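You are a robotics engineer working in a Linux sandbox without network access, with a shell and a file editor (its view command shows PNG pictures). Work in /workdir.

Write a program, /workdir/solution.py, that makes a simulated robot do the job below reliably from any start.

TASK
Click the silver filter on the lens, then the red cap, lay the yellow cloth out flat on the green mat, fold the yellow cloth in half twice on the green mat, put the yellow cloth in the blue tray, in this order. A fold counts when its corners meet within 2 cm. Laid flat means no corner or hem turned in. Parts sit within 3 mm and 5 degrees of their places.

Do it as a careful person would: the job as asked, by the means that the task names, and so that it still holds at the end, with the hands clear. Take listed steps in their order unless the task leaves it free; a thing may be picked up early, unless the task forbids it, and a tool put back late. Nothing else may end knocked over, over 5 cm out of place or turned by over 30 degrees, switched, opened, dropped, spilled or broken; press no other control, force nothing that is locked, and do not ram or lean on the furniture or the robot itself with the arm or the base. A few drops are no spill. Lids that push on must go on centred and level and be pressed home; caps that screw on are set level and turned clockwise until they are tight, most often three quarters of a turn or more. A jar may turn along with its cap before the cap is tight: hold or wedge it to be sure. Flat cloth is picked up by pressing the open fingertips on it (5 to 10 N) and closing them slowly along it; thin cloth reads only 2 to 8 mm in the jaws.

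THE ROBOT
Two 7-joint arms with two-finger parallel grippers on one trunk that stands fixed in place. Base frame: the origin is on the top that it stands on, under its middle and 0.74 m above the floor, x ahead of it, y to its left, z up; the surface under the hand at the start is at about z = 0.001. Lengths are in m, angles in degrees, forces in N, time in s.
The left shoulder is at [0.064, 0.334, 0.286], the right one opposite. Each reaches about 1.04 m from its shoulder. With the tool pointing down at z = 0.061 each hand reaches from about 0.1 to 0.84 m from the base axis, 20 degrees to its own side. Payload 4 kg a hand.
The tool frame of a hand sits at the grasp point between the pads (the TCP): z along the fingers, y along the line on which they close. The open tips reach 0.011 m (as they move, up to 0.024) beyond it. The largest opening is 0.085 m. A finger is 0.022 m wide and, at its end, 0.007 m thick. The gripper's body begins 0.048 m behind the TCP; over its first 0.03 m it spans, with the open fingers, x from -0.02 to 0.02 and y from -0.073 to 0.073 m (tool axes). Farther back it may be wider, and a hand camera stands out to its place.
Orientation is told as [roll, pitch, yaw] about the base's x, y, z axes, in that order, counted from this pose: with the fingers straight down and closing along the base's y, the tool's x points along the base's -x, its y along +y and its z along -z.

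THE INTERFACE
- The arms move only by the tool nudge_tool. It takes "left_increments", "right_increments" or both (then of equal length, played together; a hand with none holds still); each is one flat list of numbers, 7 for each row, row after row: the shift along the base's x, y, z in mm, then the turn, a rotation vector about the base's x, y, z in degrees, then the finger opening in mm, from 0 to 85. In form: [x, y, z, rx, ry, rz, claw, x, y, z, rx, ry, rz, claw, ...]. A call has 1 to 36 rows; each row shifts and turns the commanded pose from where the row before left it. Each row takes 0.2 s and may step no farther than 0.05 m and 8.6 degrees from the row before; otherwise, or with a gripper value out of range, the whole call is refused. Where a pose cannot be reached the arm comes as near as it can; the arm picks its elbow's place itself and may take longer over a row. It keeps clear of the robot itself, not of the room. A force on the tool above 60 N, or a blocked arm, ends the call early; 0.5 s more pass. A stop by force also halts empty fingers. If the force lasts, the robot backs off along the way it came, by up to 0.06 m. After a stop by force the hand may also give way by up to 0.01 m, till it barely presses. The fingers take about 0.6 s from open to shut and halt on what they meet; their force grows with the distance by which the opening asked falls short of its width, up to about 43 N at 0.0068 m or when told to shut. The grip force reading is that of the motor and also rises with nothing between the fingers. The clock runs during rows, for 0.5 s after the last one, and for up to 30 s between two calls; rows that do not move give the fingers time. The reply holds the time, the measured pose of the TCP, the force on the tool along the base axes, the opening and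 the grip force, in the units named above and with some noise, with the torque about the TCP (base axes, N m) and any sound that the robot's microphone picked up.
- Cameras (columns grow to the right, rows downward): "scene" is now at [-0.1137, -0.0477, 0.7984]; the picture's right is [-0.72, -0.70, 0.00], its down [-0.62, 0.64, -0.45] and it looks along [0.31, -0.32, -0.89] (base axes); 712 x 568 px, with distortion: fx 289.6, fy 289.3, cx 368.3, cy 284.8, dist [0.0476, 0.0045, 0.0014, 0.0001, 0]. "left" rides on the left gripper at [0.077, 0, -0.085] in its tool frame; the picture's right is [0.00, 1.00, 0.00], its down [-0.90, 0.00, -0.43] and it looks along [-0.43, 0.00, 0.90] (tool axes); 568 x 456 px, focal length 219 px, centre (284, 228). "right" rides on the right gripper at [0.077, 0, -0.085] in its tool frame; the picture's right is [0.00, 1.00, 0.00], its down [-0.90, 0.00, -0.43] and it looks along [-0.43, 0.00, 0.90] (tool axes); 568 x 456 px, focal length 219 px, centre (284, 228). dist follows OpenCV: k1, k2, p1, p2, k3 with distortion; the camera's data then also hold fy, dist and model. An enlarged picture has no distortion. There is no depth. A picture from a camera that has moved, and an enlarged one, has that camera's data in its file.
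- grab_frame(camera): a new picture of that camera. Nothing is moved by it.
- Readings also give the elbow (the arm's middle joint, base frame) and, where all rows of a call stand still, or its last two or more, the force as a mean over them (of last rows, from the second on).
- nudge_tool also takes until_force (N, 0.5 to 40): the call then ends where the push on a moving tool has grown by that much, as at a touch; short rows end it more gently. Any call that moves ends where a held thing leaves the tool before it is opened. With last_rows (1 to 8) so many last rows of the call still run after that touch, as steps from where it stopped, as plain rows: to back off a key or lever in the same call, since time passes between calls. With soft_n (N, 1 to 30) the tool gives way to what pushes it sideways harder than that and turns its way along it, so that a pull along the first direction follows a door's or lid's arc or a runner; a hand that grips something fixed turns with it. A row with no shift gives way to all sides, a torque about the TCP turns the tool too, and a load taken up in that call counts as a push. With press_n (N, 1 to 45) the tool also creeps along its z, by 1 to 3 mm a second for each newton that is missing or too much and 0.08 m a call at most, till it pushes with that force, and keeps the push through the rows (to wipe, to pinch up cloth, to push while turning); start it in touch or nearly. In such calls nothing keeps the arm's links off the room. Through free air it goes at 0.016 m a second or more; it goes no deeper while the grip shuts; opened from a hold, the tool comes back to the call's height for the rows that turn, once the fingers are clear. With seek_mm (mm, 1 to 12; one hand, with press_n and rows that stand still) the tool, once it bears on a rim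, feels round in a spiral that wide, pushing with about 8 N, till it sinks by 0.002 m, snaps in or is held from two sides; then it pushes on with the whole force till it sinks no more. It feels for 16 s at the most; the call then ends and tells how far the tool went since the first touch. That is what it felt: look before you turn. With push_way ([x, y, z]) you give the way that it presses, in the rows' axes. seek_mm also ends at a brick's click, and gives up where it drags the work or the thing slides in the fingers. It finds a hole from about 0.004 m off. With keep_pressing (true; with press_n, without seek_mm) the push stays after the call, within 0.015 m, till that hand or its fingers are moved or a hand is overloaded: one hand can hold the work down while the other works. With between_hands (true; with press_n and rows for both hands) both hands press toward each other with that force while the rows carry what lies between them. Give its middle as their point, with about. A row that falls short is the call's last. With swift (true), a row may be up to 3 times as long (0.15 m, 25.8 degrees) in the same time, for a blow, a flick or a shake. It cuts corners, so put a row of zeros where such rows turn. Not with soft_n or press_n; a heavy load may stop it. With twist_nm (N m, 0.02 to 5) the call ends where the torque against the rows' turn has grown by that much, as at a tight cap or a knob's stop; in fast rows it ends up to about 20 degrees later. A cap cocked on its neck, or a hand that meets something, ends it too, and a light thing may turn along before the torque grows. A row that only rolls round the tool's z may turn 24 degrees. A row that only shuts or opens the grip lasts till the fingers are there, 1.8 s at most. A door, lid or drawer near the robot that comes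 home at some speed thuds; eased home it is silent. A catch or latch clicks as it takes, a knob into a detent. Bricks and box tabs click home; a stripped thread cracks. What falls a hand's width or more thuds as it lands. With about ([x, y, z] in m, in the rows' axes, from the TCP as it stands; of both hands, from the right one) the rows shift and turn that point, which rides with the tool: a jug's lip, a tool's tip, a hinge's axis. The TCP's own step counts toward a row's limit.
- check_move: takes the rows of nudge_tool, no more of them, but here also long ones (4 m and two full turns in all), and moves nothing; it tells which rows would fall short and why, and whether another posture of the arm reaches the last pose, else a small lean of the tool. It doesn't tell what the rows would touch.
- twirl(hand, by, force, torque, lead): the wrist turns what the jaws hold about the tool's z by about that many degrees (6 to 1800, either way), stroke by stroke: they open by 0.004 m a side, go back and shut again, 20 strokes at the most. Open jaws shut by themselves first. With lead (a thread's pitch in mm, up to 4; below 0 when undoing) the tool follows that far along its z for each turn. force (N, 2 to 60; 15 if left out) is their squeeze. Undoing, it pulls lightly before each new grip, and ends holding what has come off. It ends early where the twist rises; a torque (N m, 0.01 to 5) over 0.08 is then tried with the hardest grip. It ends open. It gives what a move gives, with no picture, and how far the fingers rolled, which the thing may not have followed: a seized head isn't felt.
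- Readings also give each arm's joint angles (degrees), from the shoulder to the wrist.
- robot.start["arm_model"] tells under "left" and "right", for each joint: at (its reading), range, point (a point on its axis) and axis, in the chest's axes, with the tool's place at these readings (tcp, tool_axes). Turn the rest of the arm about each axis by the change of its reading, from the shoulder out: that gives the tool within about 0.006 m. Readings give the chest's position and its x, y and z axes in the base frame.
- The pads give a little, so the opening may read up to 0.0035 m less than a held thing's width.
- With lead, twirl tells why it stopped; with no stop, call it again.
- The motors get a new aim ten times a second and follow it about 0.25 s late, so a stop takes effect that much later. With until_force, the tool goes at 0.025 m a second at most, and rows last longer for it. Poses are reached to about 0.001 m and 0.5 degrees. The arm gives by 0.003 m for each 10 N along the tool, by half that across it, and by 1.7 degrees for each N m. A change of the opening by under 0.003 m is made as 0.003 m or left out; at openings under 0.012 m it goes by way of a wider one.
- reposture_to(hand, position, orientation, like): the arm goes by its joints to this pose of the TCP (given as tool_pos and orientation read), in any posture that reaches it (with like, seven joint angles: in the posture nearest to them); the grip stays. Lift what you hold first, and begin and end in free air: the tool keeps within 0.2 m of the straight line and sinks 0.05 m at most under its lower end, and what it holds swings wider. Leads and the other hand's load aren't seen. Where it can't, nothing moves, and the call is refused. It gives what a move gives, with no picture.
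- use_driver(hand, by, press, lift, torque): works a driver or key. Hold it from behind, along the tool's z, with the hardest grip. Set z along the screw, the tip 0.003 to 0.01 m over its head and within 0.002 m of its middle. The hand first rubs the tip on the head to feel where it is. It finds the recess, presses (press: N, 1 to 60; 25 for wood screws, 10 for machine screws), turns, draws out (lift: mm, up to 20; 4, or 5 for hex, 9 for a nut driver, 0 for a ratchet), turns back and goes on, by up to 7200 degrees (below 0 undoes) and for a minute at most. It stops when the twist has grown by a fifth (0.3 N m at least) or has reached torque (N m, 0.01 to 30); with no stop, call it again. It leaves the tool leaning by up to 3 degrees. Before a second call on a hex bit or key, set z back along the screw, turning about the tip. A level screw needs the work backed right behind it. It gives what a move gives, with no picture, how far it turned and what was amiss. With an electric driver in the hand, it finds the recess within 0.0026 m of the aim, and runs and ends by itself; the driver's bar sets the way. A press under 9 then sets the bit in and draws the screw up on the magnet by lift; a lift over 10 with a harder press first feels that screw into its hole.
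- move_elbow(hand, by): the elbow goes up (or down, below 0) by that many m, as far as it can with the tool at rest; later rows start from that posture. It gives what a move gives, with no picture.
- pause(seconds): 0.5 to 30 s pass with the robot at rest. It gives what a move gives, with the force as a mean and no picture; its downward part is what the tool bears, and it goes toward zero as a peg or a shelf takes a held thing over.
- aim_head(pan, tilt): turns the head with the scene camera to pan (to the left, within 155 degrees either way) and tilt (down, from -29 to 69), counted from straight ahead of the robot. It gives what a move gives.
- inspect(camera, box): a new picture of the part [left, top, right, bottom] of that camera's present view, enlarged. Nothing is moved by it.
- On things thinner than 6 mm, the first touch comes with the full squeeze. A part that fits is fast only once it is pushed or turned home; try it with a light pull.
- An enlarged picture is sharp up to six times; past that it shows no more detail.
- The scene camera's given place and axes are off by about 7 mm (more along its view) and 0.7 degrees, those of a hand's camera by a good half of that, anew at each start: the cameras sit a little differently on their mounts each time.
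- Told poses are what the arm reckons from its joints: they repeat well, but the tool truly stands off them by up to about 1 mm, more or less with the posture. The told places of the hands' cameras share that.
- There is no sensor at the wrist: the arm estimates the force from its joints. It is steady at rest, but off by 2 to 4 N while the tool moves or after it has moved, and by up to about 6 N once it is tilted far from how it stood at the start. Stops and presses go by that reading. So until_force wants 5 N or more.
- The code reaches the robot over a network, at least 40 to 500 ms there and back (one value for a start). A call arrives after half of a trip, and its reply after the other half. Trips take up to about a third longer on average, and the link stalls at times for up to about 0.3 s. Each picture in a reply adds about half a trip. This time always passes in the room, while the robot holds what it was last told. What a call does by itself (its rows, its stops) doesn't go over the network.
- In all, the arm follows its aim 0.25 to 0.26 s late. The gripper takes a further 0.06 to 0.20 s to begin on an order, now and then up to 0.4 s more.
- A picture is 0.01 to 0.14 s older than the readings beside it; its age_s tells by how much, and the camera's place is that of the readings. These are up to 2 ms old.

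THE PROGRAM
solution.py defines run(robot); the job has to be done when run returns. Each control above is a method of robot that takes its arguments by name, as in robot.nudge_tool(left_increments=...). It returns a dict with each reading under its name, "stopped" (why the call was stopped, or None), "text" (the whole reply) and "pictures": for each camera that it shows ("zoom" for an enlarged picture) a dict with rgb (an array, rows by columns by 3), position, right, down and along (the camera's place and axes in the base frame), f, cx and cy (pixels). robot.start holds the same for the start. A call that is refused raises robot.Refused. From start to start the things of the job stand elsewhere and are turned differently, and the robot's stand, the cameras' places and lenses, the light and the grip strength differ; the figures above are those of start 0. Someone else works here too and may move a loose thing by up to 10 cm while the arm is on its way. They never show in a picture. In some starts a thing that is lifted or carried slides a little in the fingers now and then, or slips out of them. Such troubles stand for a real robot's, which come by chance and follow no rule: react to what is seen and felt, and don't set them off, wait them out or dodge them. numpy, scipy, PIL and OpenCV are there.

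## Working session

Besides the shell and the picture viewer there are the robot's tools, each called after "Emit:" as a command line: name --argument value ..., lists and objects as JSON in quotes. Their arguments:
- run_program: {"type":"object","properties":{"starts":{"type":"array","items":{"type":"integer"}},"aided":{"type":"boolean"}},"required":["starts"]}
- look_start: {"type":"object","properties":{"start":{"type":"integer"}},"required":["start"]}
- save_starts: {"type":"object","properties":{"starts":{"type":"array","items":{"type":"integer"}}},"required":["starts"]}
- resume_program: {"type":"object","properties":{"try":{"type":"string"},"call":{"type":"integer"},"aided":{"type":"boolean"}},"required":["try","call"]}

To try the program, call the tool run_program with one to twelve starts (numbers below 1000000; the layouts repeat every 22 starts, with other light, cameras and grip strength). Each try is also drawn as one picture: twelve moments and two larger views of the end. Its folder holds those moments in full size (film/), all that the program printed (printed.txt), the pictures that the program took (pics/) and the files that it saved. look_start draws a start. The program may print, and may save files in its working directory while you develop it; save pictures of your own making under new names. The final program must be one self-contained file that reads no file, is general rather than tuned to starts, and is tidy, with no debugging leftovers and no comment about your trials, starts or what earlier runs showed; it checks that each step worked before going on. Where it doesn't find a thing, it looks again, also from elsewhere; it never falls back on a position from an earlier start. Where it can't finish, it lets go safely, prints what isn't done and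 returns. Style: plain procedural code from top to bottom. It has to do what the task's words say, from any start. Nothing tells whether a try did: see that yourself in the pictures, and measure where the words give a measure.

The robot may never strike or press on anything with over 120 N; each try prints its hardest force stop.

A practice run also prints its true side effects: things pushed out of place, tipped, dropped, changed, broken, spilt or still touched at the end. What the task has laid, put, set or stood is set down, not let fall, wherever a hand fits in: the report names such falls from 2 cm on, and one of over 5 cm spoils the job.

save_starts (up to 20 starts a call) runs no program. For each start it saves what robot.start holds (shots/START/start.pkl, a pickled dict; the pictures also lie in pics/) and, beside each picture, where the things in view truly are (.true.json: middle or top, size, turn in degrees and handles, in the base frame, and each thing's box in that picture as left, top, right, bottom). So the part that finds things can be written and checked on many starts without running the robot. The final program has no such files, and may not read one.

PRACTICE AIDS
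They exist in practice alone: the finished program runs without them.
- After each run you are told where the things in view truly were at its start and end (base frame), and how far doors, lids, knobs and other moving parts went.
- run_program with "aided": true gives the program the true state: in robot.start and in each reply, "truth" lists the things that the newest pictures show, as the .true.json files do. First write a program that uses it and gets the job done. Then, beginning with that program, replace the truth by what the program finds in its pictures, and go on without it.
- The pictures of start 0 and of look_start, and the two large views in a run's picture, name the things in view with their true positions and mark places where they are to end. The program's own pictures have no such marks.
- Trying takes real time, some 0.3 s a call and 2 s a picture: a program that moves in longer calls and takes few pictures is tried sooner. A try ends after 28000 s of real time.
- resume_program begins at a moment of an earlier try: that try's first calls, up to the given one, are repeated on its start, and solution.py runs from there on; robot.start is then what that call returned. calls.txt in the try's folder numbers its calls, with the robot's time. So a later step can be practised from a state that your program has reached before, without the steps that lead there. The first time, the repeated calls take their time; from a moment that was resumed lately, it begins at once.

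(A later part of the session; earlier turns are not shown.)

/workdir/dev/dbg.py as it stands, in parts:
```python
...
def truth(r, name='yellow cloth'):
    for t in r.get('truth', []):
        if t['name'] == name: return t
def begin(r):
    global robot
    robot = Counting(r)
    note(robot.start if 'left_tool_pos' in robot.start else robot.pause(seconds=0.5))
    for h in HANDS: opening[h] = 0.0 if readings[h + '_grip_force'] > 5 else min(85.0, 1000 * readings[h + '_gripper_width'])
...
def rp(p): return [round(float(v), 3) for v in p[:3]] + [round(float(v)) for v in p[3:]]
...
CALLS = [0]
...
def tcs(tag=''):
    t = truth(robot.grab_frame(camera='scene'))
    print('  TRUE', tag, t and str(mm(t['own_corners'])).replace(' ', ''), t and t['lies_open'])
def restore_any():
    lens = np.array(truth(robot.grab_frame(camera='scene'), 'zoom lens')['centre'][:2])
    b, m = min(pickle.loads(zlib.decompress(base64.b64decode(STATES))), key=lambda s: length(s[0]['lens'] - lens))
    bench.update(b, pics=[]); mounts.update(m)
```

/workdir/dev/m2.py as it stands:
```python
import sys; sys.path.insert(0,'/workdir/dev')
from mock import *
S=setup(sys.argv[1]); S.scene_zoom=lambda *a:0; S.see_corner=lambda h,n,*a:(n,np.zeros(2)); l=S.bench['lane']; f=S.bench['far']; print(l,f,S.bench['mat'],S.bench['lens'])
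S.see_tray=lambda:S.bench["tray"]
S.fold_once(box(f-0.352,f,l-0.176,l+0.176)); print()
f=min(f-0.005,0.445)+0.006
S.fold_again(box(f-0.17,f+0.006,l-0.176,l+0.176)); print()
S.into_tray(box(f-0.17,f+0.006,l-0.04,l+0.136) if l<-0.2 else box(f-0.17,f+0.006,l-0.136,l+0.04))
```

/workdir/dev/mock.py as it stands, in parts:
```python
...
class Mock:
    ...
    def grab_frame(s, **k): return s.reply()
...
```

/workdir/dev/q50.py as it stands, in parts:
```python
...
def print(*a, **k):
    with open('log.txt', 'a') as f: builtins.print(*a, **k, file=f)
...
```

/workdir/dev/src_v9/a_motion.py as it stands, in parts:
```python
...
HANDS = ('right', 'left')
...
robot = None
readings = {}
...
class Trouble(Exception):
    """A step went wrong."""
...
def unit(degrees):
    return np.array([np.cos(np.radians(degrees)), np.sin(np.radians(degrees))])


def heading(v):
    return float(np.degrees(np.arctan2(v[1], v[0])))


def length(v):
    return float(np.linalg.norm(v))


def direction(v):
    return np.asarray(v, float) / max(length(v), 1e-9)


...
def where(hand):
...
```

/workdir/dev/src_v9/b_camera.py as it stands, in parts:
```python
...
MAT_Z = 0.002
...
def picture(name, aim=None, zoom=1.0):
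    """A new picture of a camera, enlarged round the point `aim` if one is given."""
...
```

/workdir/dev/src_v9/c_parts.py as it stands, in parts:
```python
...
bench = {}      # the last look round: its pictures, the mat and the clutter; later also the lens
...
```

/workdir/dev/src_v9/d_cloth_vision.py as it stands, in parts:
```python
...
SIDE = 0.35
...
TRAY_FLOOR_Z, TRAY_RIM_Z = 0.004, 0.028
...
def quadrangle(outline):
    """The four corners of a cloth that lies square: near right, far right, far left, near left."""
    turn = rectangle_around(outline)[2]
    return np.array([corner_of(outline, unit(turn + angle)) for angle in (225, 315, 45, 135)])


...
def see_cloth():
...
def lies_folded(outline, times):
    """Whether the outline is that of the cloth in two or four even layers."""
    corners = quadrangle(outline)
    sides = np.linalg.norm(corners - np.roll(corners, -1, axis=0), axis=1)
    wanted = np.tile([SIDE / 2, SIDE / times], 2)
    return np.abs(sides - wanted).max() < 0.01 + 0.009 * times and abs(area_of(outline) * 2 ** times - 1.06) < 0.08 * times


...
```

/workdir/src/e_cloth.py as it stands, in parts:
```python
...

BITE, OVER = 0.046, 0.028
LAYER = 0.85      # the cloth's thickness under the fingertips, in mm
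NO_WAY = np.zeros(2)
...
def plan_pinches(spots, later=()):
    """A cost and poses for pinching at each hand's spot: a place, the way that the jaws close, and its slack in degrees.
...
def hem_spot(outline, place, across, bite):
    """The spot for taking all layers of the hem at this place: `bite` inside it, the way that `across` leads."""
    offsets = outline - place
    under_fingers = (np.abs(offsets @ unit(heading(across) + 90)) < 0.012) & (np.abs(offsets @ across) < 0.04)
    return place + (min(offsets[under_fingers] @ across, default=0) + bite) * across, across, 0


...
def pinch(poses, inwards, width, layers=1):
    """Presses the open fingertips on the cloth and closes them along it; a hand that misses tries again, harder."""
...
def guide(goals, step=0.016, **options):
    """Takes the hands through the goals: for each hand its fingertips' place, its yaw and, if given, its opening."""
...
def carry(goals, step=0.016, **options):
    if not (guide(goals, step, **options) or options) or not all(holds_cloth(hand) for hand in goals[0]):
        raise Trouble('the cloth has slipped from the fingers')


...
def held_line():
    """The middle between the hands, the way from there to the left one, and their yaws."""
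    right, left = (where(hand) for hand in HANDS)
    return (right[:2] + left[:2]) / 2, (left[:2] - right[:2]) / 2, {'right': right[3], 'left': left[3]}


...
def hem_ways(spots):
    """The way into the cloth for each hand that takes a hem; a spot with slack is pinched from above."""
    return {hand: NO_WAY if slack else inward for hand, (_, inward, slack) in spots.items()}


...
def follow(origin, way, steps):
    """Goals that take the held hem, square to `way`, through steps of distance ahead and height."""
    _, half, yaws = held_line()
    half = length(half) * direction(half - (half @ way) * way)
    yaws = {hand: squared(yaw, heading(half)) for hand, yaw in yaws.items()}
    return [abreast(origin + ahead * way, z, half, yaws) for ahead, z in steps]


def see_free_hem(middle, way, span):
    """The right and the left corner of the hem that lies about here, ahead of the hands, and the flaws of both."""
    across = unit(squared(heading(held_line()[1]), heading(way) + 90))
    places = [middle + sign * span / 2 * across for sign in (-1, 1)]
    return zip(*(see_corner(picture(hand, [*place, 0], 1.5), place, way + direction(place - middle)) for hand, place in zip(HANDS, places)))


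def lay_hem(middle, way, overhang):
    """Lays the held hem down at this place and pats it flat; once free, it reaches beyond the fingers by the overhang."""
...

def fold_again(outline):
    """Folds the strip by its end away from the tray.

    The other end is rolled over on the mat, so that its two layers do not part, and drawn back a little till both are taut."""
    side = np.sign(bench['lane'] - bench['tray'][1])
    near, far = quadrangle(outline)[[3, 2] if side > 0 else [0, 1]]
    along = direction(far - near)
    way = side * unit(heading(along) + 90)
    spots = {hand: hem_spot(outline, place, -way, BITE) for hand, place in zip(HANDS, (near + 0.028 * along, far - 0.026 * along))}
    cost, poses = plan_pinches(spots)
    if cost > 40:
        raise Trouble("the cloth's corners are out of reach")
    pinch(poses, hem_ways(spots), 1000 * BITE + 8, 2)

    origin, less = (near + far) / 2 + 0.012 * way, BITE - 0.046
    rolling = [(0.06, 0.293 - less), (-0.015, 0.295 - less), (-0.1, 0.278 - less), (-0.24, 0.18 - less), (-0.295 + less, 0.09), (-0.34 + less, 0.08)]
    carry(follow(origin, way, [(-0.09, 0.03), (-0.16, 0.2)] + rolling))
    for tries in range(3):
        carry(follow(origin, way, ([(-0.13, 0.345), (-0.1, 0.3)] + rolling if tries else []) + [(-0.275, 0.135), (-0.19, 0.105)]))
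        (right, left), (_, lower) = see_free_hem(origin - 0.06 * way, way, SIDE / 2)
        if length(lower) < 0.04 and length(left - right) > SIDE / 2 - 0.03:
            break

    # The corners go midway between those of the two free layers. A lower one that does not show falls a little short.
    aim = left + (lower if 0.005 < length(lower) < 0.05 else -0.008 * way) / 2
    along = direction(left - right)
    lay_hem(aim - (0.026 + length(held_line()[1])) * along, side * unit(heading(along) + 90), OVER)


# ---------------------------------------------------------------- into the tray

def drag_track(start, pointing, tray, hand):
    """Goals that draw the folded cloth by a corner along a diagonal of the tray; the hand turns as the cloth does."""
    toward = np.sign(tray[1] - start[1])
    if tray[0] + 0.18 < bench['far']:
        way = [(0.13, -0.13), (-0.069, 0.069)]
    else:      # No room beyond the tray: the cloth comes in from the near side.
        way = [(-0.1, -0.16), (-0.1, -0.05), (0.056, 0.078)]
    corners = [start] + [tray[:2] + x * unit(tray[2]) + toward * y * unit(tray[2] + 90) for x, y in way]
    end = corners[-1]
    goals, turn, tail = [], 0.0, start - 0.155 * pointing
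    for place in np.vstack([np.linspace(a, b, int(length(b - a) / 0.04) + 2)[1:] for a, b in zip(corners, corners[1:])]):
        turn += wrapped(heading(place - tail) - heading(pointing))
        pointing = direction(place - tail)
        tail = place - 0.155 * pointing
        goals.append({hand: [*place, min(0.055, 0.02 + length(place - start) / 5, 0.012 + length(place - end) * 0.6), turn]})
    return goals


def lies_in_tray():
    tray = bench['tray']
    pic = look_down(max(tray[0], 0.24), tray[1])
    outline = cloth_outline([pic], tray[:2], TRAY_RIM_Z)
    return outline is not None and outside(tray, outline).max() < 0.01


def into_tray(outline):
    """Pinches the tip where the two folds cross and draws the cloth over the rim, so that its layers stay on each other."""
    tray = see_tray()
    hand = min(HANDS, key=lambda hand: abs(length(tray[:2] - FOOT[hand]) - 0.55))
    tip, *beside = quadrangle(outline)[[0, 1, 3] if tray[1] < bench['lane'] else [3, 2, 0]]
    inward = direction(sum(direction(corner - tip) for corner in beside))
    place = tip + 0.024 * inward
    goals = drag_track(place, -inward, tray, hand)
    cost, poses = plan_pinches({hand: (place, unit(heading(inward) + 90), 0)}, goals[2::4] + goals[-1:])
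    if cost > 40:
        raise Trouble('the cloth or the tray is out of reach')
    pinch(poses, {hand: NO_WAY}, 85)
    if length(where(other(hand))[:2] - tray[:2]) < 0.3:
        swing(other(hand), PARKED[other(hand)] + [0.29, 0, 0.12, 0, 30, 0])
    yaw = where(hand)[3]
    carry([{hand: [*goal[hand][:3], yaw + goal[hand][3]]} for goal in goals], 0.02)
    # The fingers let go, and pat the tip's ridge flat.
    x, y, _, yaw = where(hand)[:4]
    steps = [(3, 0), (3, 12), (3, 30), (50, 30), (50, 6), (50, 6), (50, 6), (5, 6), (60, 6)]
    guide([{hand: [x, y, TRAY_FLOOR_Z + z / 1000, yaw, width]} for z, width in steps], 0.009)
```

```bash
cd /workdir && cp -r src dev/src_v10 && python3 - <<'E'
import re
p='src/e_cloth.py'; s=open(p).read()
s=s.replace("BITE, OVER = 0.046, 0.028\n","")
a=s.index("def fold_again"); b=s.index("# ---------------------------------------------------------------- into the tray")
s=s[:a]+'''def fold_again(outline):
    """Folds the strip by its end away from the tray; the other end is rolled over on the mat, so that its layers do not part."""
    side = np.sign(bench['lane'] - bench['tray'][1])
    near, far = quadrangle(outline)[[3, 2] if side > 0 else [0, 1]]
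    along = direction(far - near)
    way = side * unit(heading(along) + 90)
    spots = {hand: hem_spot(outline, place, -way, 0.055) for hand, place in zip(HANDS, (near + 0.024 * along, far - 0.026 * along))}
    cost, poses = plan_pinches(spots)
    if cost > 40:
        raise Trouble("the cloth's corners are out of reach")
    pinch(poses, hem_ways(spots), 62, 2)

    origin = (near + far) / 2 + 0.012 * way
    rolling = [(0.06, 0.284), (-0.015, 0.286), (-0.1, 0.269), (-0.245, 0.173)]
    carry(follow(origin, way, [(-0.09, 0.03), (-0.16, 0.2)] + rolling))
    for tries in range(3):
        carry(follow(origin, way, ([(-0.13, 0.345), (-0.1, 0.3)] + rolling if tries else []) + [(-0.225, 0.135), (-0.15, 0.105)]))
        (right, left), (_, lower) = see_free_hem(origin - 0.025 * way, way, SIDE / 2)
        if length(lower) < 0.05 and length(left - right) > SIDE / 2 - 0.03:
            break

    # The corners go midway between those of the two free layers. A lower one that does not show falls a little short.
    aim = left + (lower if 0.005 < length(lower) < 0.05 else -0.008 * way) / 2
    along = direction(left - right)
    lay_hem(aim - (0.022 + length(held_line()[1])) * along, side * unit(heading(along) + 90), 0.031)


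def tip_spot(outline, free, depth):
    """The spot for pinching a tip of the folded square from both sides: that of its free corners, or the one opposite."""
    corners = quadrangle(outline)
    index = (0 if bench['tray'][1] < bench['lane'] else 3) - 2 * free
    inward = direction(sum(direction(corners[(index + step) % 4] - corners[index]) for step in (-1, 1)))
    return corners[index] + depth * inward, unit(heading(inward) + 90), 0


def release_tip(hand, floor):
    """The fingers let go of a tip, and pat its ridge flat."""
    x, y, _, yaw = where(hand)[:4]
    steps = [(3, 0), (3, 12), (3, 30), (50, 30), (50, 6), (50, 6), (50, 6), (5, 6), (60, 6)]
    guide([{hand: [x, y, floor + z / 1000, yaw, width]} for z, width in steps], 0.009)


def square_corners(outline):
    """Pushes the four corners together from both sides."""
    spot = tip_spot(outline, True, 0.018)
    _, poses = min((plan_pinches({hand: spot}) for hand in HANDS), key=lambda plan: plan[0])
    pinch(poses, dict.fromkeys(poses, NO_WAY), 85)
    release_tip(*poses, MAT_Z)


'''+s[b:]
s=s.replace('''    tip, *beside = quadrangle(outline)[[0, 1, 3] if tray[1] < bench['lane'] else [3, 2, 0]]
    inward = direction(sum(direction(corner - tip) for corner in beside))
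    place = tip + 0.024 * inward
    goals = drag_track(place, -inward, tray, hand)
    cost, poses = plan_pinches({hand: (place, unit(heading(inward) + 90), 0)}, goals[2::4] + goals[-1:])
''','''    spot = tip_spot(outline, False, 0.024)
    goals = drag_track(spot[0], unit(heading(spot[1]) + 90), tray)
    cost, poses = plan_pinches({hand: spot}, [{hand: goal} for goal in goals[2::4] + goals[-1:]])
''')
s=s.replace("def drag_track(start, pointing, tray, hand):","def drag_track(start, pointing, tray):")
s=s.replace("goals.append({hand: [*place, min(0.055, 0.02 + length(place - start) / 5, 0.012 + length(place - end) * 0.6), turn]})","goals.append([*place, min(0.055, 0.02 + length(place - start) / 5, 0.012 + length(place - end) * 0.6), turn])")
a=s.index("    carry([{hand: [*goal[hand][:3], yaw + goal[hand][3]]}")
s=s[:a]+'''    carry([{hand: [*goal[:3], yaw + goal[3]]} for goal in goals], 0.02)
    release_tip(hand, TRAY_FLOOR_Z)
'''
open(p,'w').write(s)
E
cat > dev/q51.py <<'E'
def four(tag, hand=None):
    t = truth(robot.grab_frame(camera='scene'))
    if not t: return print(tag, None)
    C = np.array(t['own_corners']); d = G['d']; n = unit(heading(d) + 90)
    gap = max(length(a - b) for a in C for b in C)
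    print(tag, 'gap %d' % (1000 * gap), ' '.join('%d,%d,%d' % (1000 * (c[:2] - G['tip']) @ d, 1000 * (c[:2] - G['tip']) @ n, 1000 * c[2]) for c in C), t['lies_open'], t['top_z'])
    if hand: picture(hand, [*G['tip'], 0], 2)
G = {}
def gather(depth, width):
    outline = see_cloth(); spot = tip_spot(outline, True, depth); G.update(d=unit(heading(spot[1]) - 90), tip=tip_spot(outline, True, 0)[0]); four('before')
    cost, poses = min((plan_pinches({hand: spot}) for hand in HANDS), key=lambda plan: plan[0]); hand, = poses; print(cost, hand, rp(poses[hand]))
    pinch(poses, dict.fromkeys(poses, NO_WAY), width); four('pinched', hand); print(readings[hand + '_gripper_width'])
    x, y, _, yaw = where(hand)[:4]
    go = lambda steps: guide([{hand: [x, y, MAT_Z + z / 1000, yaw, w]} for z, w in steps], 0.009)
    go([(3, 0), (3, 12), (3, 30), (50, 30), (50, 6), (50, 6), (50, 6)]); four('released', hand)
    go([(5, 6), (60, 6)]); four('patted', hand)
def run(r):
    begin(r); restore_any()
    if FOLD: fold_again(see_cloth())
    print(CALLS)
    gather(0.018, 85); print(CALLS)
    outline = see_cloth(); print(lies_folded(outline, 2)); into_tray(outline); print(lies_in_tray()); tcs('end')
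E
dev/mk.sh && python3 dev/m2.py 118_start11 | tail -20; dev/mk.sh q51 "" "FOLD=True"; python3 dev/states.py 118_start11
```

```text
   mock [[306, -358, 186, 355, 9, -8, 0], [432, -358, 186, 179, 2, -20, 0]] strain 0.1
   mock [[306, -185, 268, 360, 7, 0, 0], [432, -185, 268, 180, -5, -4, 0]] strain 0.0
   mock [[306, -290, 272, 358, 7, 1, 0], [432, -289, 272, 179, 1, -16, 0]] strain 0.1
   mock [[306, -449, 173, 347, 9, -19, 0], [432, -449, 173, 179, 6, -32, 0]] strain 0.1
   mock [[306, -354, 105, 360, 7, -10, 0], [432, -354, 105, 180, -2, -18, 0]] strain 0.1
   mock [[308, -264, 16, 360, 4, -5, 0], [434, -264, 16, 180, -1, -4, 0]] strain 0.8
   mock [[308, -237, 12, 360, 4, -5, 53], [434, -237, 12, 180, -1, -4, 53]] strain 1.8
   mock [[308, -237, 39, 359, 5, 1, 53], [434, -237, 39, 180, -4, -3, 53]] strain 0.2
   mock [[309, -248, 10, 359, 3, -2, 6], [434, -248, 10, 181, 0, -4, 6]] strain 1.1
   mock [[309, -248, 45, 359, 4, 1, 6], [434, -248, 45, 180, -4, -5, 6]] strain 0.2
   mock [[309, -248, 180, 359, 0, 0, 6], [434, -98, 180, 180, 0, 0, 6]] strain 0.0

   mock [[298, -415, 72, 225, 0, 0, 48], [330, 280, 330, 90, 0, 0, 6]] strain 0.0
   mock [[298, -415, -8, 225, 0, 0, 85], [330, 280, 330, 90, 0, 0, 6]] strain 0.0
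   mock [[298, -415, 5, 225, 0, 0, 0], [330, 280, 330, 90, 0, 0, 6]] strain 0.0
   mock [[293, -610, 55, 254, 0, 0, 0], [330, 280, 330, 90, 0, 0, 6]] strain 0.0
   mock [[204, -786, 55, 243, 0, 0, 0], [330, 280, 330, 90, 0, 0, 6]] strain 0.0
   mock [[92, -898, 12, 232, 0, 0, 0], [330, 280, 330, 90, 0, 0, 6]] strain 0.0
   mock [[92, -898, 46, 232, 0, 0, 6], [330, 280, 330, 90, 0, 0, 6]] strain 0.0
   mock [[92, -898, 64, 232, 0, 0, 6], [330, 280, 330, 90, 0, 0, 6]] strain 0.0
```

Emit:
resume_program --try "118_start11" --call 106 --aided true

```text
start 11: the program ran to its end; ended at 496 s after 74 calls; force stops 0; side effects: none; picture: runs/144_start11/film.png
truly, at the start (base frame, m): zoom lens middle [0.29, -0.135, 0.033], turned 160.0 degrees; silver filter middle [0.143, -0.12, 0.011], turned -12.0 degrees; red cap middle [0.167, 0.017, 0.007], turned 60.0 degrees; yellow cloth middle [0.202, -0.45, 0.012], its own corners [[0.063, -0.529, 0.015], [0.211, -0.664, 0.003], [0.282, -0.356, 0.003], [0.266, -0.253, 0.011]], 43% lying open; green mat top [0.228, -0.43, 0.002], turned 90.0 degrees; lens tray top [0.16, -0.837, 0.004], turned -90.0 degrees; white stock carton middle [0.558, -0.6, 0.038], turned -84.0 degrees; white stock carton middle [0.57, -0.678, 0.038], turned -93.0 degrees; dusting brush middle [0.548, -0.481, 0.004], turned -65.0 degrees; dust blower middle [0.568, -0.37, 0.063], turned 90.0 degrees; white stock carton middle [0.558, -0.756, 0.038], turned -88.0 degrees; white stock carton middle [0.563, -0.24, 0.03], turned -86.0 degrees; white stock carton middle [0.57, -0.834, 0.038], turned -99.0 degrees
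truly, at the end (base frame, m): zoom lens middle [0.29, -0.135, 0.033], turned 160.0 degrees; silver filter middle [0.143, -0.12, 0.011], turned -12.0 degrees; red cap middle [0.167, 0.017, 0.007], turned 60.0 degrees; yellow cloth middle [0.142, -0.838, 0.011], its own corners [[0.21, -0.74, 0.01], [0.223, -0.76, 0.008], [0.218, -0.753, 0.007], [0.212, -0.793, 0.01]], 26% lying open; green mat top [0.228, -0.43, 0.002], turned 90.0 degrees; lens tray top [0.16, -0.837, 0.004], turned -90.0 degrees; wiring chart middle [0.517, 0.315, 0.133], turned -90.0 degrees; blue tray middle [0.16, -0.837, 0.014], turned -90.0 degrees; white stock carton middle [0.558, -0.756, 0.038], turned -88.0 degrees; blue patch plug middle [0.138, 0.095, 0.008], turned -25.0 degrees; white stock carton middle [0.57, -0.678, 0.038], turned -93.0 degrees; white stock carton middle [0.558, -0.6, 0.038], turned -84.0 degrees; green patch plug middle [0.103, 0.12, 0.008], turned -25.0 degrees
   ! 343.8 ['stopped in row 4 (left hand): the arm was blocked (arm near the other arm); the commanded pose is now the measured one']
   ! 345.6 ['left hand out of reach, approached as far as the arm can: row 2 (row 2: the arm would meet the other arm; short by 0.014 m and 0.0 degrees)']
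   ! 349.2 ['the right forearm leant on something, up to 5 N']
[29]
before gap 32 6,-14,3 16,4,4 15,0,5 27,10,7 0.25 0.032
0.35967749179801406 right [0.473, -0.267, 0.002, 39, 2, 2]
pinched gap 18 11,0,9 17,2,2 11,0,13 27,1,5 0.23 0.042
0.0037
released gap 41 4,-4,9 14,6,3 10,6,3 37,19,6 0.26 0.032
patted gap 50 4,-4,6 14,6,3 13,12,3 49,18,8 0.26 0.033
[50]
False
True
  TRUE end [[210,-740,10],[223,-760,8],[218,-753,7],[212,-793,10]] 0.26
```

```bash
cd /workdir && ls runs/144_start11/pics | tail -30; cat dev/w.py dev/v.py | head -40
```

```text
178_scene.json
178_scene.png
181_scene.json
181_scene.png
184_scene.json
184_scene.png
185_zoom.json
185_zoom.png
187_scene.json
187_scene.png
188_zoom.json
188_zoom.png
190_scene.json
190_scene.png
191_zoom.json
191_zoom.png
192_scene.json
192_scene.png
196_right.json
196_right.png
198_right.json
198_right.png
200_right.json
200_right.png
203_scene.json
203_scene.png
215_right.json
215_right.png
216_scene.json
216_scene.png
import sys,glob,cv2,numpy as np,os
# w.py RUN scale slice starts.. : rows of zoom pictures
run,s,sl=sys.argv[1],float(sys.argv[2]),[int(x) for x in sys.argv[3].split(',')]; rows=[]
for st in sys.argv[4:]:
    fs=sorted(glob.glob(f'/workdir/runs/{run}_start{st}/pics/*zoom.png')); row=[]
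    for k in sl:
        f=fs[k]; v=cv2.resize(cv2.imread(f),(int(568*s),int(456*s)),interpolation=cv2.INTER_AREA); cv2.putText(v,st+':'+os.path.basename(f)[:-9],(3,14),0,0.45,(255,255,255)); row.append(v)
    rows.append(np.hstack(row))
cv2.imwrite('/workdir/my/m.png',np.vstack(rows))
# v.py RUN cols scale n1 n2 ... | 'zoom' : sheet of the program's pictures
import sys,glob,cv2,numpy as np,os
run,cols,s=sys.argv[1],int(sys.argv[2]),float(sys.argv[3]); ims=[]
fs=sorted(glob.glob(f'/workdir/runs/{run}/pics/*.png'))
sel=[]
for a in sys.argv[4:]:
    if a.isdigit(): sel+=[f for f in fs if int(os.path.basename(f).split('_')[0])==int(a)]
    else:
        k,*r=a.split(':'); L=[f for f in fs if k in os.path.basename(f)]; sel+=L[slice(*[int(x) if x else None for x in r])] if r else L
for f in sel:
    v=cv2.resize(cv2.imread(f),(int(568*s),int(456*s)),interpolation=cv2.INTER_AREA); cv2.putText(v,os.path.basename(f)[:-4],(3,14),0,0.45,(255,255,255)); ims.append(v)
while len(ims)%cols: ims.append(0*ims[0])
cv2.imwrite('/workdir/my/m.png',np.vstack([np.hstack(ims[i:i+cols]) for i in range(0,len(ims),cols)]))
```

```bash
cd /workdir && python3 dev/v.py 144_start11 3 0.8 178 185 188 191 196 215; ls runs/144_start11/pics | sed -n 150,220p | grep png | tr '\n' ' '
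```

```text
(no output)
```

View /workdir/my/m.png

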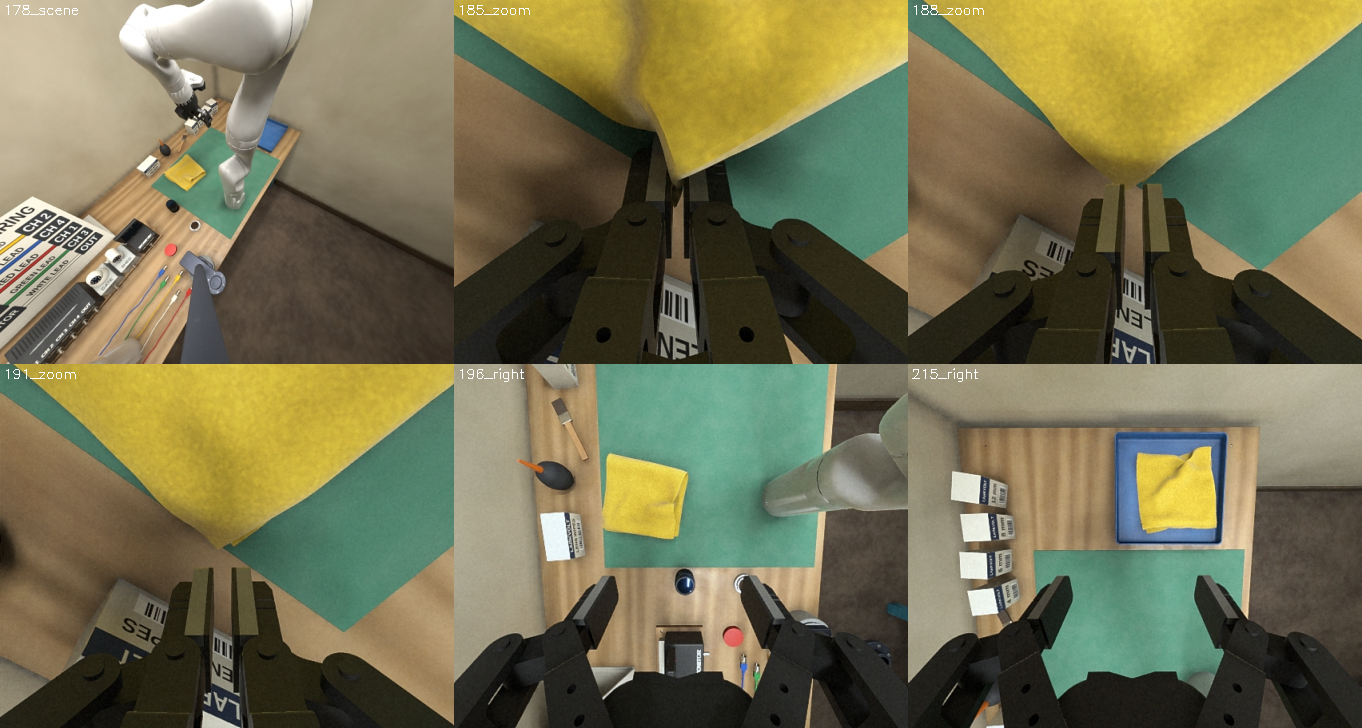

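```bash
cd /workdir && for v in v1 v3 v4 v5 v6; do echo "=== $v"; awk '/^def fold/,/^$/' dev/src_$v/e_cloth.py | head -34 | cut -c1-170; done | head -150
```

```text
=== v1
def fold(outline, times):
    """The first fold goes toward the robot, the second toward the tray."""
    corners = quadrangle(outline)
    order = (1, 2, 0, 3) if times == 1 else (3, 2, 0, 1) if bench['tray'][1] < bench['lane'] else (1, 0, 2, 3)
    held, ends = (dict(zip(HANDS, corners[list(pair)])) for pair in (order[:2], order[2:]))
    way = direction(sum(ends.values()) - sum(held.values()))
    along = {hand: direction(held[other(hand)] - held[hand]) for hand in HANDS}
    spots = {hand: hem_spot(held[hand], way, along[hand], 0.013) for hand in HANDS}
    landing = {hand: [*(spots[hand][0] + 0.16 * way), 0.012, 0] for hand in HANDS}
    cost, poses = plan_pinches(spots, 0, [landing], tilt=3 * (times - 1))
    if cost > 40:
        raise Trouble("the cloth's corners are out of reach")
    pinch(hover(poses, {hand: (held[hand], -way - along[hand]) for hand in HANDS}),
          dict.fromkeys(HANDS, way), JAWS_AT_HEM, 8 + times)

=== v3
def fold(outline, times):
    """The first fold goes toward the robot, the second toward the tray."""
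    corners = quadrangle(outline)
    order = (1, 2, 0, 3) if times == 1 else (3, 2, 0, 1) if bench['tray'][1] < bench['lane'] else (1, 0, 2, 3)
    held, ends = (dict(zip(HANDS, corners[list(pair)])) for pair in (order[:2], order[2:]))
    way = direction(sum(ends.values()) - sum(held.values()))
    along = {hand: direction(held[other(hand)] - held[hand]) for hand in HANDS}
    insets = {hand: 0.025 if times == 2 and held[hand][0] > corners[:, 0].mean() else 0.045 for hand in HANDS}
    spots = {hand: hem_spot(outline, held[hand] + insets[hand] * along[hand], way, times) for hand in HANDS}
    cost, poses = plan_pinches(spots, 0, [{hand: [*(spots[hand][0] + 0.15 * way), 0.012, 0] for hand in HANDS}])
    if cost > 40:
        raise Trouble("the cloth's corners are out of reach")
    pinch(poses, dict.fromkeys(HANDS, way), bite(times) + 8, times)

=== v4
def fold_once(outline):
    """Lifts the cloth by the middles of its side hems, so that its halves hang together, and lays it away from the robot."""
    corners = quadrangle(outline)
    middles = corners[[0, 3]] / 2 + corners[[1, 2]] / 2
    across = direction(middles[1] - middles[0])
    ahead = unit(heading(across) - 90)
    cost, poses = plan_pinches({hand: (middle + sign * 0.025 * across - 0.002 * ahead, ahead, 0)
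                                for hand, middle, sign in zip(HANDS, middles, (1, -1))})
    if cost > 40:
        raise Trouble("the cloth's hems are out of reach")
    pinch(poses, dict.fromkeys(HANDS, NO_WAY), 40)
    middle, half, yaws = held_line()
    carry([abreast(middle, 0.04, half, yaws)])
    carry([abreast(middle, 0.04, half + 0.012 * across, yaws)], 0.003, until_force=5)
    half = direction(half) * (length(held_line()[1]) - 0.001)

def fold_again(outline):
    """Takes both layers at the end away from the tray, and turns that end over onto the other."""
    corners = quadrangle(outline)
    order = (3, 2, 0, 1) if bench['tray'][1] < bench['lane'] else (1, 0, 2, 3)
    held, ends = (dict(zip(HANDS, corners[list(pair)])) for pair in (order[:2], order[2:]))
    way = direction(sum(ends.values()) - sum(held.values()))
    along = {hand: direction(held[other(hand)] - held[hand]) for hand in HANDS}
    insets = {hand: 0.025 if held[hand][0] > corners[:, 0].mean() else 0.045 for hand in HANDS}
    spots = {hand: hem_spot(outline, held[hand] + insets[hand] * along[hand], way, 2) for hand in HANDS}
    cost, poses = plan_pinches(spots, [{hand: [*(spots[hand][0] + 0.15 * way), 0.012, 0] for hand in HANDS}])
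    if cost > 40:
        raise Trouble("the cloth's corners are out of reach")
    pinch(poses, hem_ways(spots), bite(2) + 8, 2)

=== v5
def fold_once(outline):
    """Lifts the cloth by its far hem, lays the free half down with its hem at the far side, and the held half back over it."""
    x, lane = bench['far'] - 0.005, bench['lane']
    right, left = quadrangle(outline)[1:3]
    tips = {hand: (corner, unit(heading(left - right) + bend), 90, True) for hand, corner, bend in zip(HANDS, (right, left), (45, 135))}
    track = combing(x) + [(x - 0.225, 0.135)]
    if not lay_along(track, outline, tips):
        raise Trouble("the cloth's corners are out of reach")
    _, half, yaws = held_line()
    for tries_left in reversed(range(3)):
        ends = {hand: see_corner(hand, np.array([x - 0.01, lane + sign * SIDE / 2]), np.array([1, sign]), 0.07)
                for hand, sign in zip(HANDS, (-1, 1))}
        hem = ends['left'][0] - ends['right'][0]
        if all(whole for _, whole in ends.values()) and length(hem) > SIDE - 0.008 and abs(hem[0]) < 0.04 or not tries_left:
            break
        carry([abreast(np.array([along, lane]), z, half, yaws) for along, z in [(x - 0.1, 0.3)] + track[1:]])

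def fold_again(outline):
    """Takes both layers at the end away from the tray, and turns that end over onto the other."""
    corners = quadrangle(outline)
    order = (3, 2, 0, 1) if bench['tray'][1] < bench['lane'] else (1, 0, 2, 3)
    held, ends = (dict(zip(HANDS, corners[list(pair)])) for pair in (order[:2], order[2:]))
    way = direction(sum(ends.values()) - sum(held.values()))
    along = {hand: direction(held[other(hand)] - held[hand]) for hand in HANDS}
    insets = {hand: 0.025 if held[hand][0] > corners[:, 0].mean() else 0.045 for hand in HANDS}
    spots = {hand: hem_spot(outline, held[hand] + insets[hand] * along[hand], way, 2) for hand in HANDS}
    cost, poses = plan_pinches(spots, [{hand: [*(spots[hand][0] + 0.15 * way), 0.012, 0] for hand in HANDS}])
    if cost > 40:
        raise Trouble("the cloth's corners are out of reach")
    pinch(poses, hem_ways(spots), bite(2) + 8, 2)

=== v6
def fold_once(outline):
    """Lifts the cloth by its far hem, lays the free half down with its hem at the far side, and the held half back over it."""
    x, lane = bench['far'] - 0.005, bench['lane']
    right, left = quadrangle(outline)[1:3]
    tips = {hand: (corner, unit(heading(left - right) + bend), 90, True) for hand, corner, bend in zip(HANDS, (right, left), (45, 135))}
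    track = combing(x) + [(x - 0.225, 0.135)]
    if not lay_along(track, outline, tips):
        raise Trouble("the cloth's corners are out of reach")
    _, half, yaws = held_line()
    for tries_left in reversed(range(3)):
        ends = {hand: see_corner(hand, np.array([x - 0.01, lane + sign * SIDE / 2]), np.array([1, sign]), 0.07)
                for hand, sign in zip(HANDS, (-1, 1))}
        hem = ends['left'][0] - ends['right'][0]
        if all(whole for _, whole in ends.values()) and length(hem) > SIDE - 0.008 and abs(hem[0]) < 0.04 or not tries_left:
            break
        carry([abreast(np.array([along, lane]), z, half, yaws) for along, z in [(x - 0.1, 0.3)] + track[1:]])

def fold_again(outline):
    """Takes both layers at the end away from the tray, and turns that end over onto the other."""
    corners = quadrangle(outline)
    order = (3, 2, 0, 1) if bench['tray'][1] < bench['lane'] else (1, 0, 2, 3)
    held, ends = (dict(zip(HANDS, corners[list(pair)])) for pair in (order[:2], order[2:]))
    way = direction(sum(ends.values()) - sum(held.values()))
    along = {hand: direction(held[other(hand)] - held[hand]) for hand in HANDS}
    insets = {hand: 0.025 if held[hand][0] > corners[:, 0].mean() else 0.045 for hand in HANDS}
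    spots = {hand: hem_spot(outline, held[hand] + insets[hand] * along[hand], way, 0.064) for hand in HANDS}
    cost, poses = plan_pinches(spots, [{hand: [*(spots[hand][0] + 0.1 * way), 0.012, 0] for hand in HANDS}])
    if cost > 40:
        raise Trouble("the cloth's corners are out of reach")
    pinch(poses, hem_ways(spots), 72, 2)
```

```bash
cd /workdir && for v in v5 v6; do echo "=== $v"; awk '/^def fold_again/,/^# ---/' dev/src_$v/e_cloth.py | tail -n +12 | cut -c1-190; done; awk '/^def fold_again/,/^# ---/' dev/src_v7/e_cloth.py | cut -c1-190;  python3 dev/lg.py 143 | sed 's/{S /{/g; s/} {/ | /g' | grep -o '^[0-9]*|\|strip f[^}]*}' | cut -c1-330 | paste -sd' ' | sed 's/ \([0-9]*|\) /\n\1/g' | cut -c1-400
```

```text
=== v5
        raise Trouble("the cloth's corners are out of reach")
    pinch(poses, hem_ways(spots), bite(2) + 8, 2)

    def targets(expected, within):
        return {hand: see_corner(hand, expected[hand], way - along[hand], within)[0] for hand in HANDS}

    def between(ends):
        return sum(ends[hand] + insets[hand] * along[hand] for hand in HANDS) / 2

    # Lifted straight up, the cloth draws its other end along, into easy reach.
    middle, half, yaws = held_line()
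    carry([abreast(middle - 0.025 * way, 0.24, half, yaws)], 0.02)
    ends = targets({hand: held[hand] + 0.18 * way for hand in HANDS}, 0.06)
    carry([abreast(between(ends) - 0.175 * way, 0.13, half, yaws)], 0.02)
    ends = targets(ends, 0.04)
    half = direction(ends['left'] - ends['right']) * length(half)
    carry([abreast(between(ends) - back * way, z, half, yaws) for back, z in ((0.135, 0.113), (0.07, 0.052))])
    ends = targets(ends, 0.025)
    half = direction(ends['left'] - ends['right']) * length(half)
    way = direction(way - (way @ direction(half)) * direction(half))
    landing = between(ends) - 0.029 * way

    def stroke(steps):
        return [abreast(landing + ahead / 1000 * way, MAT_Z + 0.004 + z / 1000, half, yaws, *width) for ahead, z, *width in steps]

    carry(stroke([(0, 7)]))
    # The rear finger tips the standing hem over.
    guide(stroke([(4, 7, 12), (14, 14, 24), (26, 28, 30), (30, 50, 30)]), 0.009)
    clear_hands()
    for hand, sign in zip(HANDS, (1, -1)):
        iron(ends[hand], way, sign * direction(half))


# ---------------------------------------------------------------- into the tray
=== v6
        raise Trouble("the cloth's corners are out of reach")
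    pinch(poses, hem_ways(spots), 72, 2)

    def targets(expected, within):
        return {hand: see_corner(hand, expected[hand], way - along[hand], within)[0] for hand in HANDS}

    def between(ends):
        return sum(ends[hand] + insets[hand] * along[hand] for hand in HANDS) / 2

    # Lifted straight up, the cloth draws its other end along, into easy reach.
    middle, half, yaws = held_line()
    carry([abreast(middle - 0.045 * way, 0.22, half, yaws)], 0.02)
    ends = targets({hand: held[hand] + 0.18 * way for hand in HANDS}, 0.06)
    for steps, within in (([(0.19, 0.11)], 0.04), ([(0.14, 0.09), (0.09, 0.045)], 0.025)):
        carry([abreast(between(ends) - behind * way, z, half, yaws) for behind, z in steps])
        ends = targets(ends, within)
        half = direction(ends['left'] - ends['right']) * length(half)
    way = direction(way - (way @ direction(half)) * direction(half))
    landing = between(ends) - 0.056 * way

    def stroke(steps):
        return [abreast(landing + ahead / 1000 * way, MAT_Z + 0.004 + z / 1000, half, yaws, *width) for ahead, z, *width in steps]

    carry(stroke([(0, 7)]))
    # The rear finger tips the standing hem over.
    guide(stroke([(4, 7, 12), (14, 16, 24), (30, 30, 30), (50, 42, 30), (55, 70, 30)]), 0.009)
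    clear_hands()
    for hand, sign in zip(HANDS, (1, -1)):
        iron(ends[hand], way, sign * direction(half))


# ---------------------------------------------------------------- into the tray
def fold_again(outline):
    """Folds the strip by its end away from the tray. The other end is rolled over on the mat, so that its layers do not part."""
    side = np.sign(bench['lane'] - bench['tray'][1])
    near, far = quadrangle(outline)[[3, 2] if side > 0 else [0, 1]]
    origin, span, along = (near + far) / 2, length(far - near), direction(far - near)
    way = side * unit(heading(along) + 90)
    spots = {hand: hem_spot(outline, origin + sign * 0.06 * along, -way, 0.046) for hand, sign in zip(HANDS, (-1, 1))}
    cost, poses = plan_pinches(spots)
    if cost > 40:
        raise Trouble("the cloth's corners are out of reach")
    pinch(poses, hem_ways(spots), 54, 2)
    rolling = [(0.06, 0.293), (-0.015, 0.295), (-0.1, 0.278), (-0.25, 0.18)]
    carry(follow(origin, way, [(-0.08, 0.03), (-0.15, 0.2)] + rolling))
    fold_back(origin, way, span, 0.03, [(-0.13, 0.345), (-0.1, 0.3)] + rolling)


# ---------------------------------------------------------------- into the tray
132|
133|134|
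135|136|
138|140|
143|144|
147|149| 152|
```

```bash
cd /workdir && for d in runs/143_start*; do echo -n "${d#*start}: "; grep -E '^0.0|  S (strip|grip|J2|seen|patted)' $d/log.txt | sed 's/  S //' | head -6 | paste -sd'|'; done
```

```text
132: 0.057|    fold [(292,-244,358,-3,0),(403,-246,178,-6,0)]  strip f 14,2,3 h 20,5,6|grip T 8,23,20 B 4,24,13 f 15,1,3|J2 -11,0,9 @-30,97,5|seen Tf -9,4,9 Bf 2,4,4|patted Tf -5,5,6 Bf 9,3,3 Bh -17,-18,6 Th 2,6,7
133: 0.057|    fold [(301,-257,355,0,0),(417,-266,175,3,0)]  strip f -1,-6,5 h 3,-1,9|grip T 7,29,15 B 6,24,4 f -1,-6,5|J2 -9,0,3 @-22,93,4|seen Tf -10,0,3 Bf 0,0,4|patted Tf -6,0,3 Bf 3,1,4 Bh -15,-6,6 Th -7,7,5
134: 0.046|    fold [(298,-243,356,0,0),(419,-249,176,0,0)]  strip f -1,-2,5 h 3,-7,9|grip T 7,18,32 B 13,22,5 f 0,-2,5|J2 -19,8,7 @-20,77,3|seen Tf -17,10,9 Bf 0,0,3|patted Tf -19,27,9 Bf -2,17,4 Bh -113,-65,5 Th 8,-6,4
135: 0.057|    fold [(297,-238,356,0,0),(399,-247,176,-6,0)]  strip f 4,-11,5 h 20,24,13|grip T 11,25,36 B 2,3,3 f 5,-11,5|J2 -15,-4,7 @-32,118,6|seen Tf -15,-4,7 Bf 0,1,5|patted Tf -6,-6,3 Bf 9,-1,3 Bh -4,-8,6 Th 8,8,8
136: 0.057|    fold [(304,-255,352,0,0),(417,-268,172,3,0)]  strip f 7,7,3 h 3,-1,5|grip T 7,31,10 B 2,20,3 f 7,7,3|J2 -23,26,11 @-41,122,3|seen Tf -3,0,16 Bf 24,-25,3|patted Tf 0,5,5 Bf 28,-24,3 Bh -16,-7,4 Th 9,11,6
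138: 0.046|    fold [(310,-229,354,0,0),(426,-238,174,-3,0)]  strip f 7,0,8 h 5,3,4|grip T 6,27,19 B 1,19,8 f 6,0,8|J2 -16,5,9 @-19,93,3|seen Tf -16,6,9 Bf 0,0,3|patted Tf -7,4,5 Bf 10,-3,3 Bh 3,-8,6 Th 5,0,5
140: 0.057|    fold [(297,-239,354,0,0),(418,-249,174,0,0)]  strip f 4,-2,5 h -1,2,13|grip T 4,22,21 B 2,11,13 f 5,-2,5|J2 -15,0,3 @-19,102,3|seen Tf -12,0,3 Bf 1,0,3|patted Tf -5,-1,4 Bf 10,0,3 Bh -2,-7,7 Th 8,3,20
143: 0.046|    fold [(299,-247,356,0,0),(420,-256,176,0,0)]  strip f 5,-3,7 h 3,-3,5|grip T 8,21,40 B 8,23,3 f 7,-4,7|J2 -22,9,9 @-21,99,8|seen Tf -24,12,9 Bf -1,0,7|patted Tf -11,7,7 Bf 13,-6,7 Bh -13,-1,7 Th -1,0,4
144: 0.046|    fold [(299,-193,355,6,0),(421,-201,175,-6,0)]  strip f 1,2,5 h 4,2,6|grip T 2,24,15 B 1,18,6 f 2,1,5|J2 -11,4,9 @-31,113,3|seen Tf -12,5,9 Bf 0,0,3|patted Tf -5,2,7 Bf 10,-4,3 Bh 5,-17,5 Th 9,-5,7
147: 0.046
149: 0.057|    fold [(303,-244,354,0,0),(420,-254,174,-3,0)]  strip f 1,-8,5 h 2,1,12|grip T 12,24,18 B 3,20,4 f 2,-8,5|J2 -11,-2,4 @-26,106,5|seen Tf -10,-2,4 Bf 0,0,4|patted Tf -5,-2,3 Bf 4,1,4 Bh -3,-4,7 Th -1,-1,7
152: 0.057|    fold [(295,-238,356,0,0),(412,-245,176,-6,0)]  strip f 7,0,6 h 4,-2,8|grip T 7,27,20 B 3,18,13 f 6,1,7|J2 -9,3,5 @-26,69,3|seen Tf -11,4,5 Bf 1,1,3|patted Tf -6,3,4 Bf 9,-1,3 Bh -1,-21,6 Th 4,-3,6
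```

```bash
cd /workdir && python3 dev/v.py 144_start11 3 0.8 zoom:-9:-3; ls runs/144_start11/pics | grep png | tail -32 | tr '\n' ' '
```

```text
136_scene.png 137_scene.png 138_scene.png 145_right.png 147_right.png 152_scene.png 161_zoom.png 162_zoom.png 170_scene.png 175_right.png 177_right.png 178_scene.png 181_scene.png 184_scene.png 185_zoom.png 187_scene.png 188_zoom.png 190_scene.png 191_zoom.png 192_scene.png 196_right.png 198_right.png 200_right.png 203_scene.png 215_right.png 216_scene.png 
```

```bash
cd /workdir && grep -il "crease\|iron" dev/q*.py dev/e*.py dev/f*.py | tr '\n' ' '; for f in dev/q3[0-9].py dev/q4[0-8].py; do echo "$f: $(grep -o 'P = dict([^)]*)' $f | head -1 | cut -c1-200) $(grep -o '^def [a-z_]*' $f | cut -c5- | tr '\n' ' ')"; done; grep -n -i "crease" dev/q*.py | cut -c1-220 | head -20
```

```text
dev/q27.py dev/q28.py dev/q29.py dev/q36.py dev/q39.py dev/e_flip64.py dev/q30.py:  run 
dev/q31.py:  print fold lies_folded into_tray run 
dev/q32.py:  print fold fold fold lies_folded into_tray run 
dev/q33.py:  rel run 
dev/q34.py:  rel shots fold run 
dev/q35.py:  print caller guide let_go run 
dev/q36.py:  bite rel order_corners iron fold_again run 
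dev/q37.py:  rel guide rise run 
dev/q38.py:  print guide let_go run 
dev/q39.py:  rel order_corners guide iron run 
dev/q40.py:  rel order_corners fold_again into_tray run 
dev/q41.py:  free order_corners run 
dev/q42.py:  print let_go clear_hands see_corner keep_elbow_up run 
dev/q43.py:  free order_corners run 
dev/q44.py:  free order_corners run 
dev/q45.py:  free order_corners held run 
dev/q46.py: P = dict(bite=38, open=46, step=7, early=2, late=2, mid=30, slide=0, lean=0, press=10, out=0, pre=0) free order_corners held way run 
dev/q47.py:  print corners rel stage carry hover lay_hem let_go clear_hands see_corner run 
dev/q48.py: P = dict(bite=74, open=79, stop=26, up=14, press=10, out=13, over=22, back=16, z=8, rel=30, pat=None, dj=0, film=0) free order_corners held run 
```

```bash
cd /workdir && cat dev/q41.py | cut -c1-230; echo; echo ---44; sed -n '/^def run/,$p' dev/q44.py | cut -c1-230; echo ---43; sed -n '/^def run/,$p' dev/q43.py | cut -c1-230
```

```text
def free(tag):
    t = truth(robot.grab_frame(camera='scene'))
    if not t: return print(tag, None, end=' ')
    E = np.array(t['own_corners'])[IDX]
    print('%s:%d,%d|%d,%d(%d)' % (tag, *mm(E[0, 1:]), *mm(E[1, 1:]), 1000 * (E[1, 1] - E[0, 1])), end=' ')
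def order_corners():
    global IDX, WAY
    C = np.array(truth(robot.grab_frame(camera='scene'))['own_corners']); WAY = np.array([0, np.sign(bench['tray'][1] - bench['lane'])])
    k = np.argsort(-C[:, :2] @ WAY); a = sorted(k[:2], key=lambda i: C[i, 2]); other_end = lambda i: [j for j in k[2:] if (j - i) % 2][0]
    IDX = [a[1], a[0], other_end(a[0]), other_end(a[1])]
TRACKS = [([(-60,322),(-150,278),(-245,190)], 0.016),
          ([(30,330),(-40,325),(-100,300),(-180,245),(-245,170)], 0.016),
          ([(30,290),(-60,247),(-203,170),(-245,165)], 0.016),
          ([(-60,285),(-40,318),(-100,305),(-180,245),(-245,170)], 0.016),
          ([(-60,285),(-170,235),(-245,170)], 0.048),
          ([(-60,285),(-170,235),(-245,170)], 0.016),
          ([(-60,285),(-170,235),(-130,290),(-245,170)], 0.016),
          ([(-120,310),(-245,190)], 0.048)]
def run(r):
    begin(r); restore_any()
    outline = see_cloth(); order_corners(); free('strip'); print()
    corners = quadrangle(outline)
    held = dict(zip(HANDS, corners[[3, 2] if bench['tray'][1] < bench['lane'] else [1, 0]]))
    along = {hand: direction(held[other(hand)] - held[hand]) for hand in HANDS}
    way = unit(heading(along['right']) + 90)
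    spots = {hand: hem_spot(outline, held[hand] + 0.028 * along[hand], -way, 0.046) for hand in HANDS}
    cost, poses = plan_pinches(spots)
    pinch(poses, hem_ways(spots), 54, 2)
    middle, half, yaws = held_line()
    home = middle + 0.046 * way
    def track(steps):
        return [abreast(home + ahead / 1000 * way, z / 1000, half, yaws) for ahead, z in steps]
    carry(track([(-80, 30)]))
    for steps, step in TRACKS:
        carry(track([(-100, 250), (-60, 345), (30, 345)]), 0.02); free('hang')
        if step > 0.02: carry(track(steps), step); free('end')
        else:
            for i, s in enumerate(steps):
                carry(track([s]), step); free('%d,%d' % s)
                if i == 0: picture('left', [*(home + [0.07, 0.02]), 0.02], 3)
        carry(track([(-160, 110)])); free('back'); print()
        picture('left', [*(home + [0.07, -0.05]), 0], 1.5)

---44
def run(r):
    global ORIGIN, WAY
    begin(r); restore_any()
    outline = see_cloth(); order_corners()
    side = np.sign(bench['lane'] - bench['tray'][1])
    near, far = quadrangle(outline)[[3, 2] if side > 0 else [0, 1]]
    origin, span, along = (near + far) / 2, length(far - near), direction(far - near)
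    way = side * unit(heading(along) + 90); ORIGIN, WAY = origin, way; free('strip')
    spots = {hand: hem_spot(outline, origin + sign * 0.06 * along, -way, 0.046) for hand, sign in zip(HANDS, (-1, 1))}
    cost, poses = plan_pinches(spots)
    pinch(poses, hem_ways(spots), 54, 2); print([readings[h + '_gripper_width'] for h in HANDS])
    carry(follow(origin, way, [(-0.08, 0.03)]))
    for name, parts in TRACKS:
        print(name.ljust(6), end=' ')
        for part in parts:
            step = part[-1] / 1000 if np.ndim(part[-1]) == 0 else 0.016
            part = [p for p in part if np.ndim(p)]
            try: carry(follow(origin, way, np.array(part) / 1000), step)
            except Trouble: pass
            free('%d,%d' % part[-1])
        print([readings[h + '_gripper_width'] for h in HANDS], np.round(where('left')[4:]))
        picture('left', [*(origin + [0.07, -0.05]), 0], 1.5)
---43
def run(r):
    global ORIGIN, WAY
    begin(r); restore_any()
    outline = see_cloth(); order_corners()
    side = np.sign(bench['lane'] - bench['tray'][1])
    near, far = quadrangle(outline)[[3, 2] if side > 0 else [0, 1]]
    origin, span, along = (near + far) / 2, length(far - near), direction(far - near)
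    way = side * unit(heading(along) + 90); ORIGIN, WAY = origin, way; free('strip')
    spots = {hand: hem_spot(outline, origin + sign * 0.06 * along, -way, 0.046) for hand, sign in zip(HANDS, (-1, 1))}
    cost, poses = plan_pinches(spots)
    pinch(poses, hem_ways(spots), 54, 2); print([readings[h + '_gripper_width'] for h in HANDS])
    carry(follow(origin, way, [(-0.08, 0.03)]))
    for name, parts, step in TRACKS:
        print(name.ljust(8), end=' ')
        for i, part in enumerate(parts):
            carry(follow(origin, way, np.array(part) / 1000), step if i else 0.02); free('%d,%d' % part[-1])
        carry(follow(origin, way, [(-0.225, 0.135), (-0.15, 0.105)])); free('back'); print([readings[h + '_gripper_width'] for h in HANDS])
        picture('left', [*(origin + [0.07, -0.05]), 0], 1.5)
```

```bash
cd /workdir && python3 dev/v.py 144_start11 3 0.8 145 147 161 162 175 177
```

```text
(no output)
```

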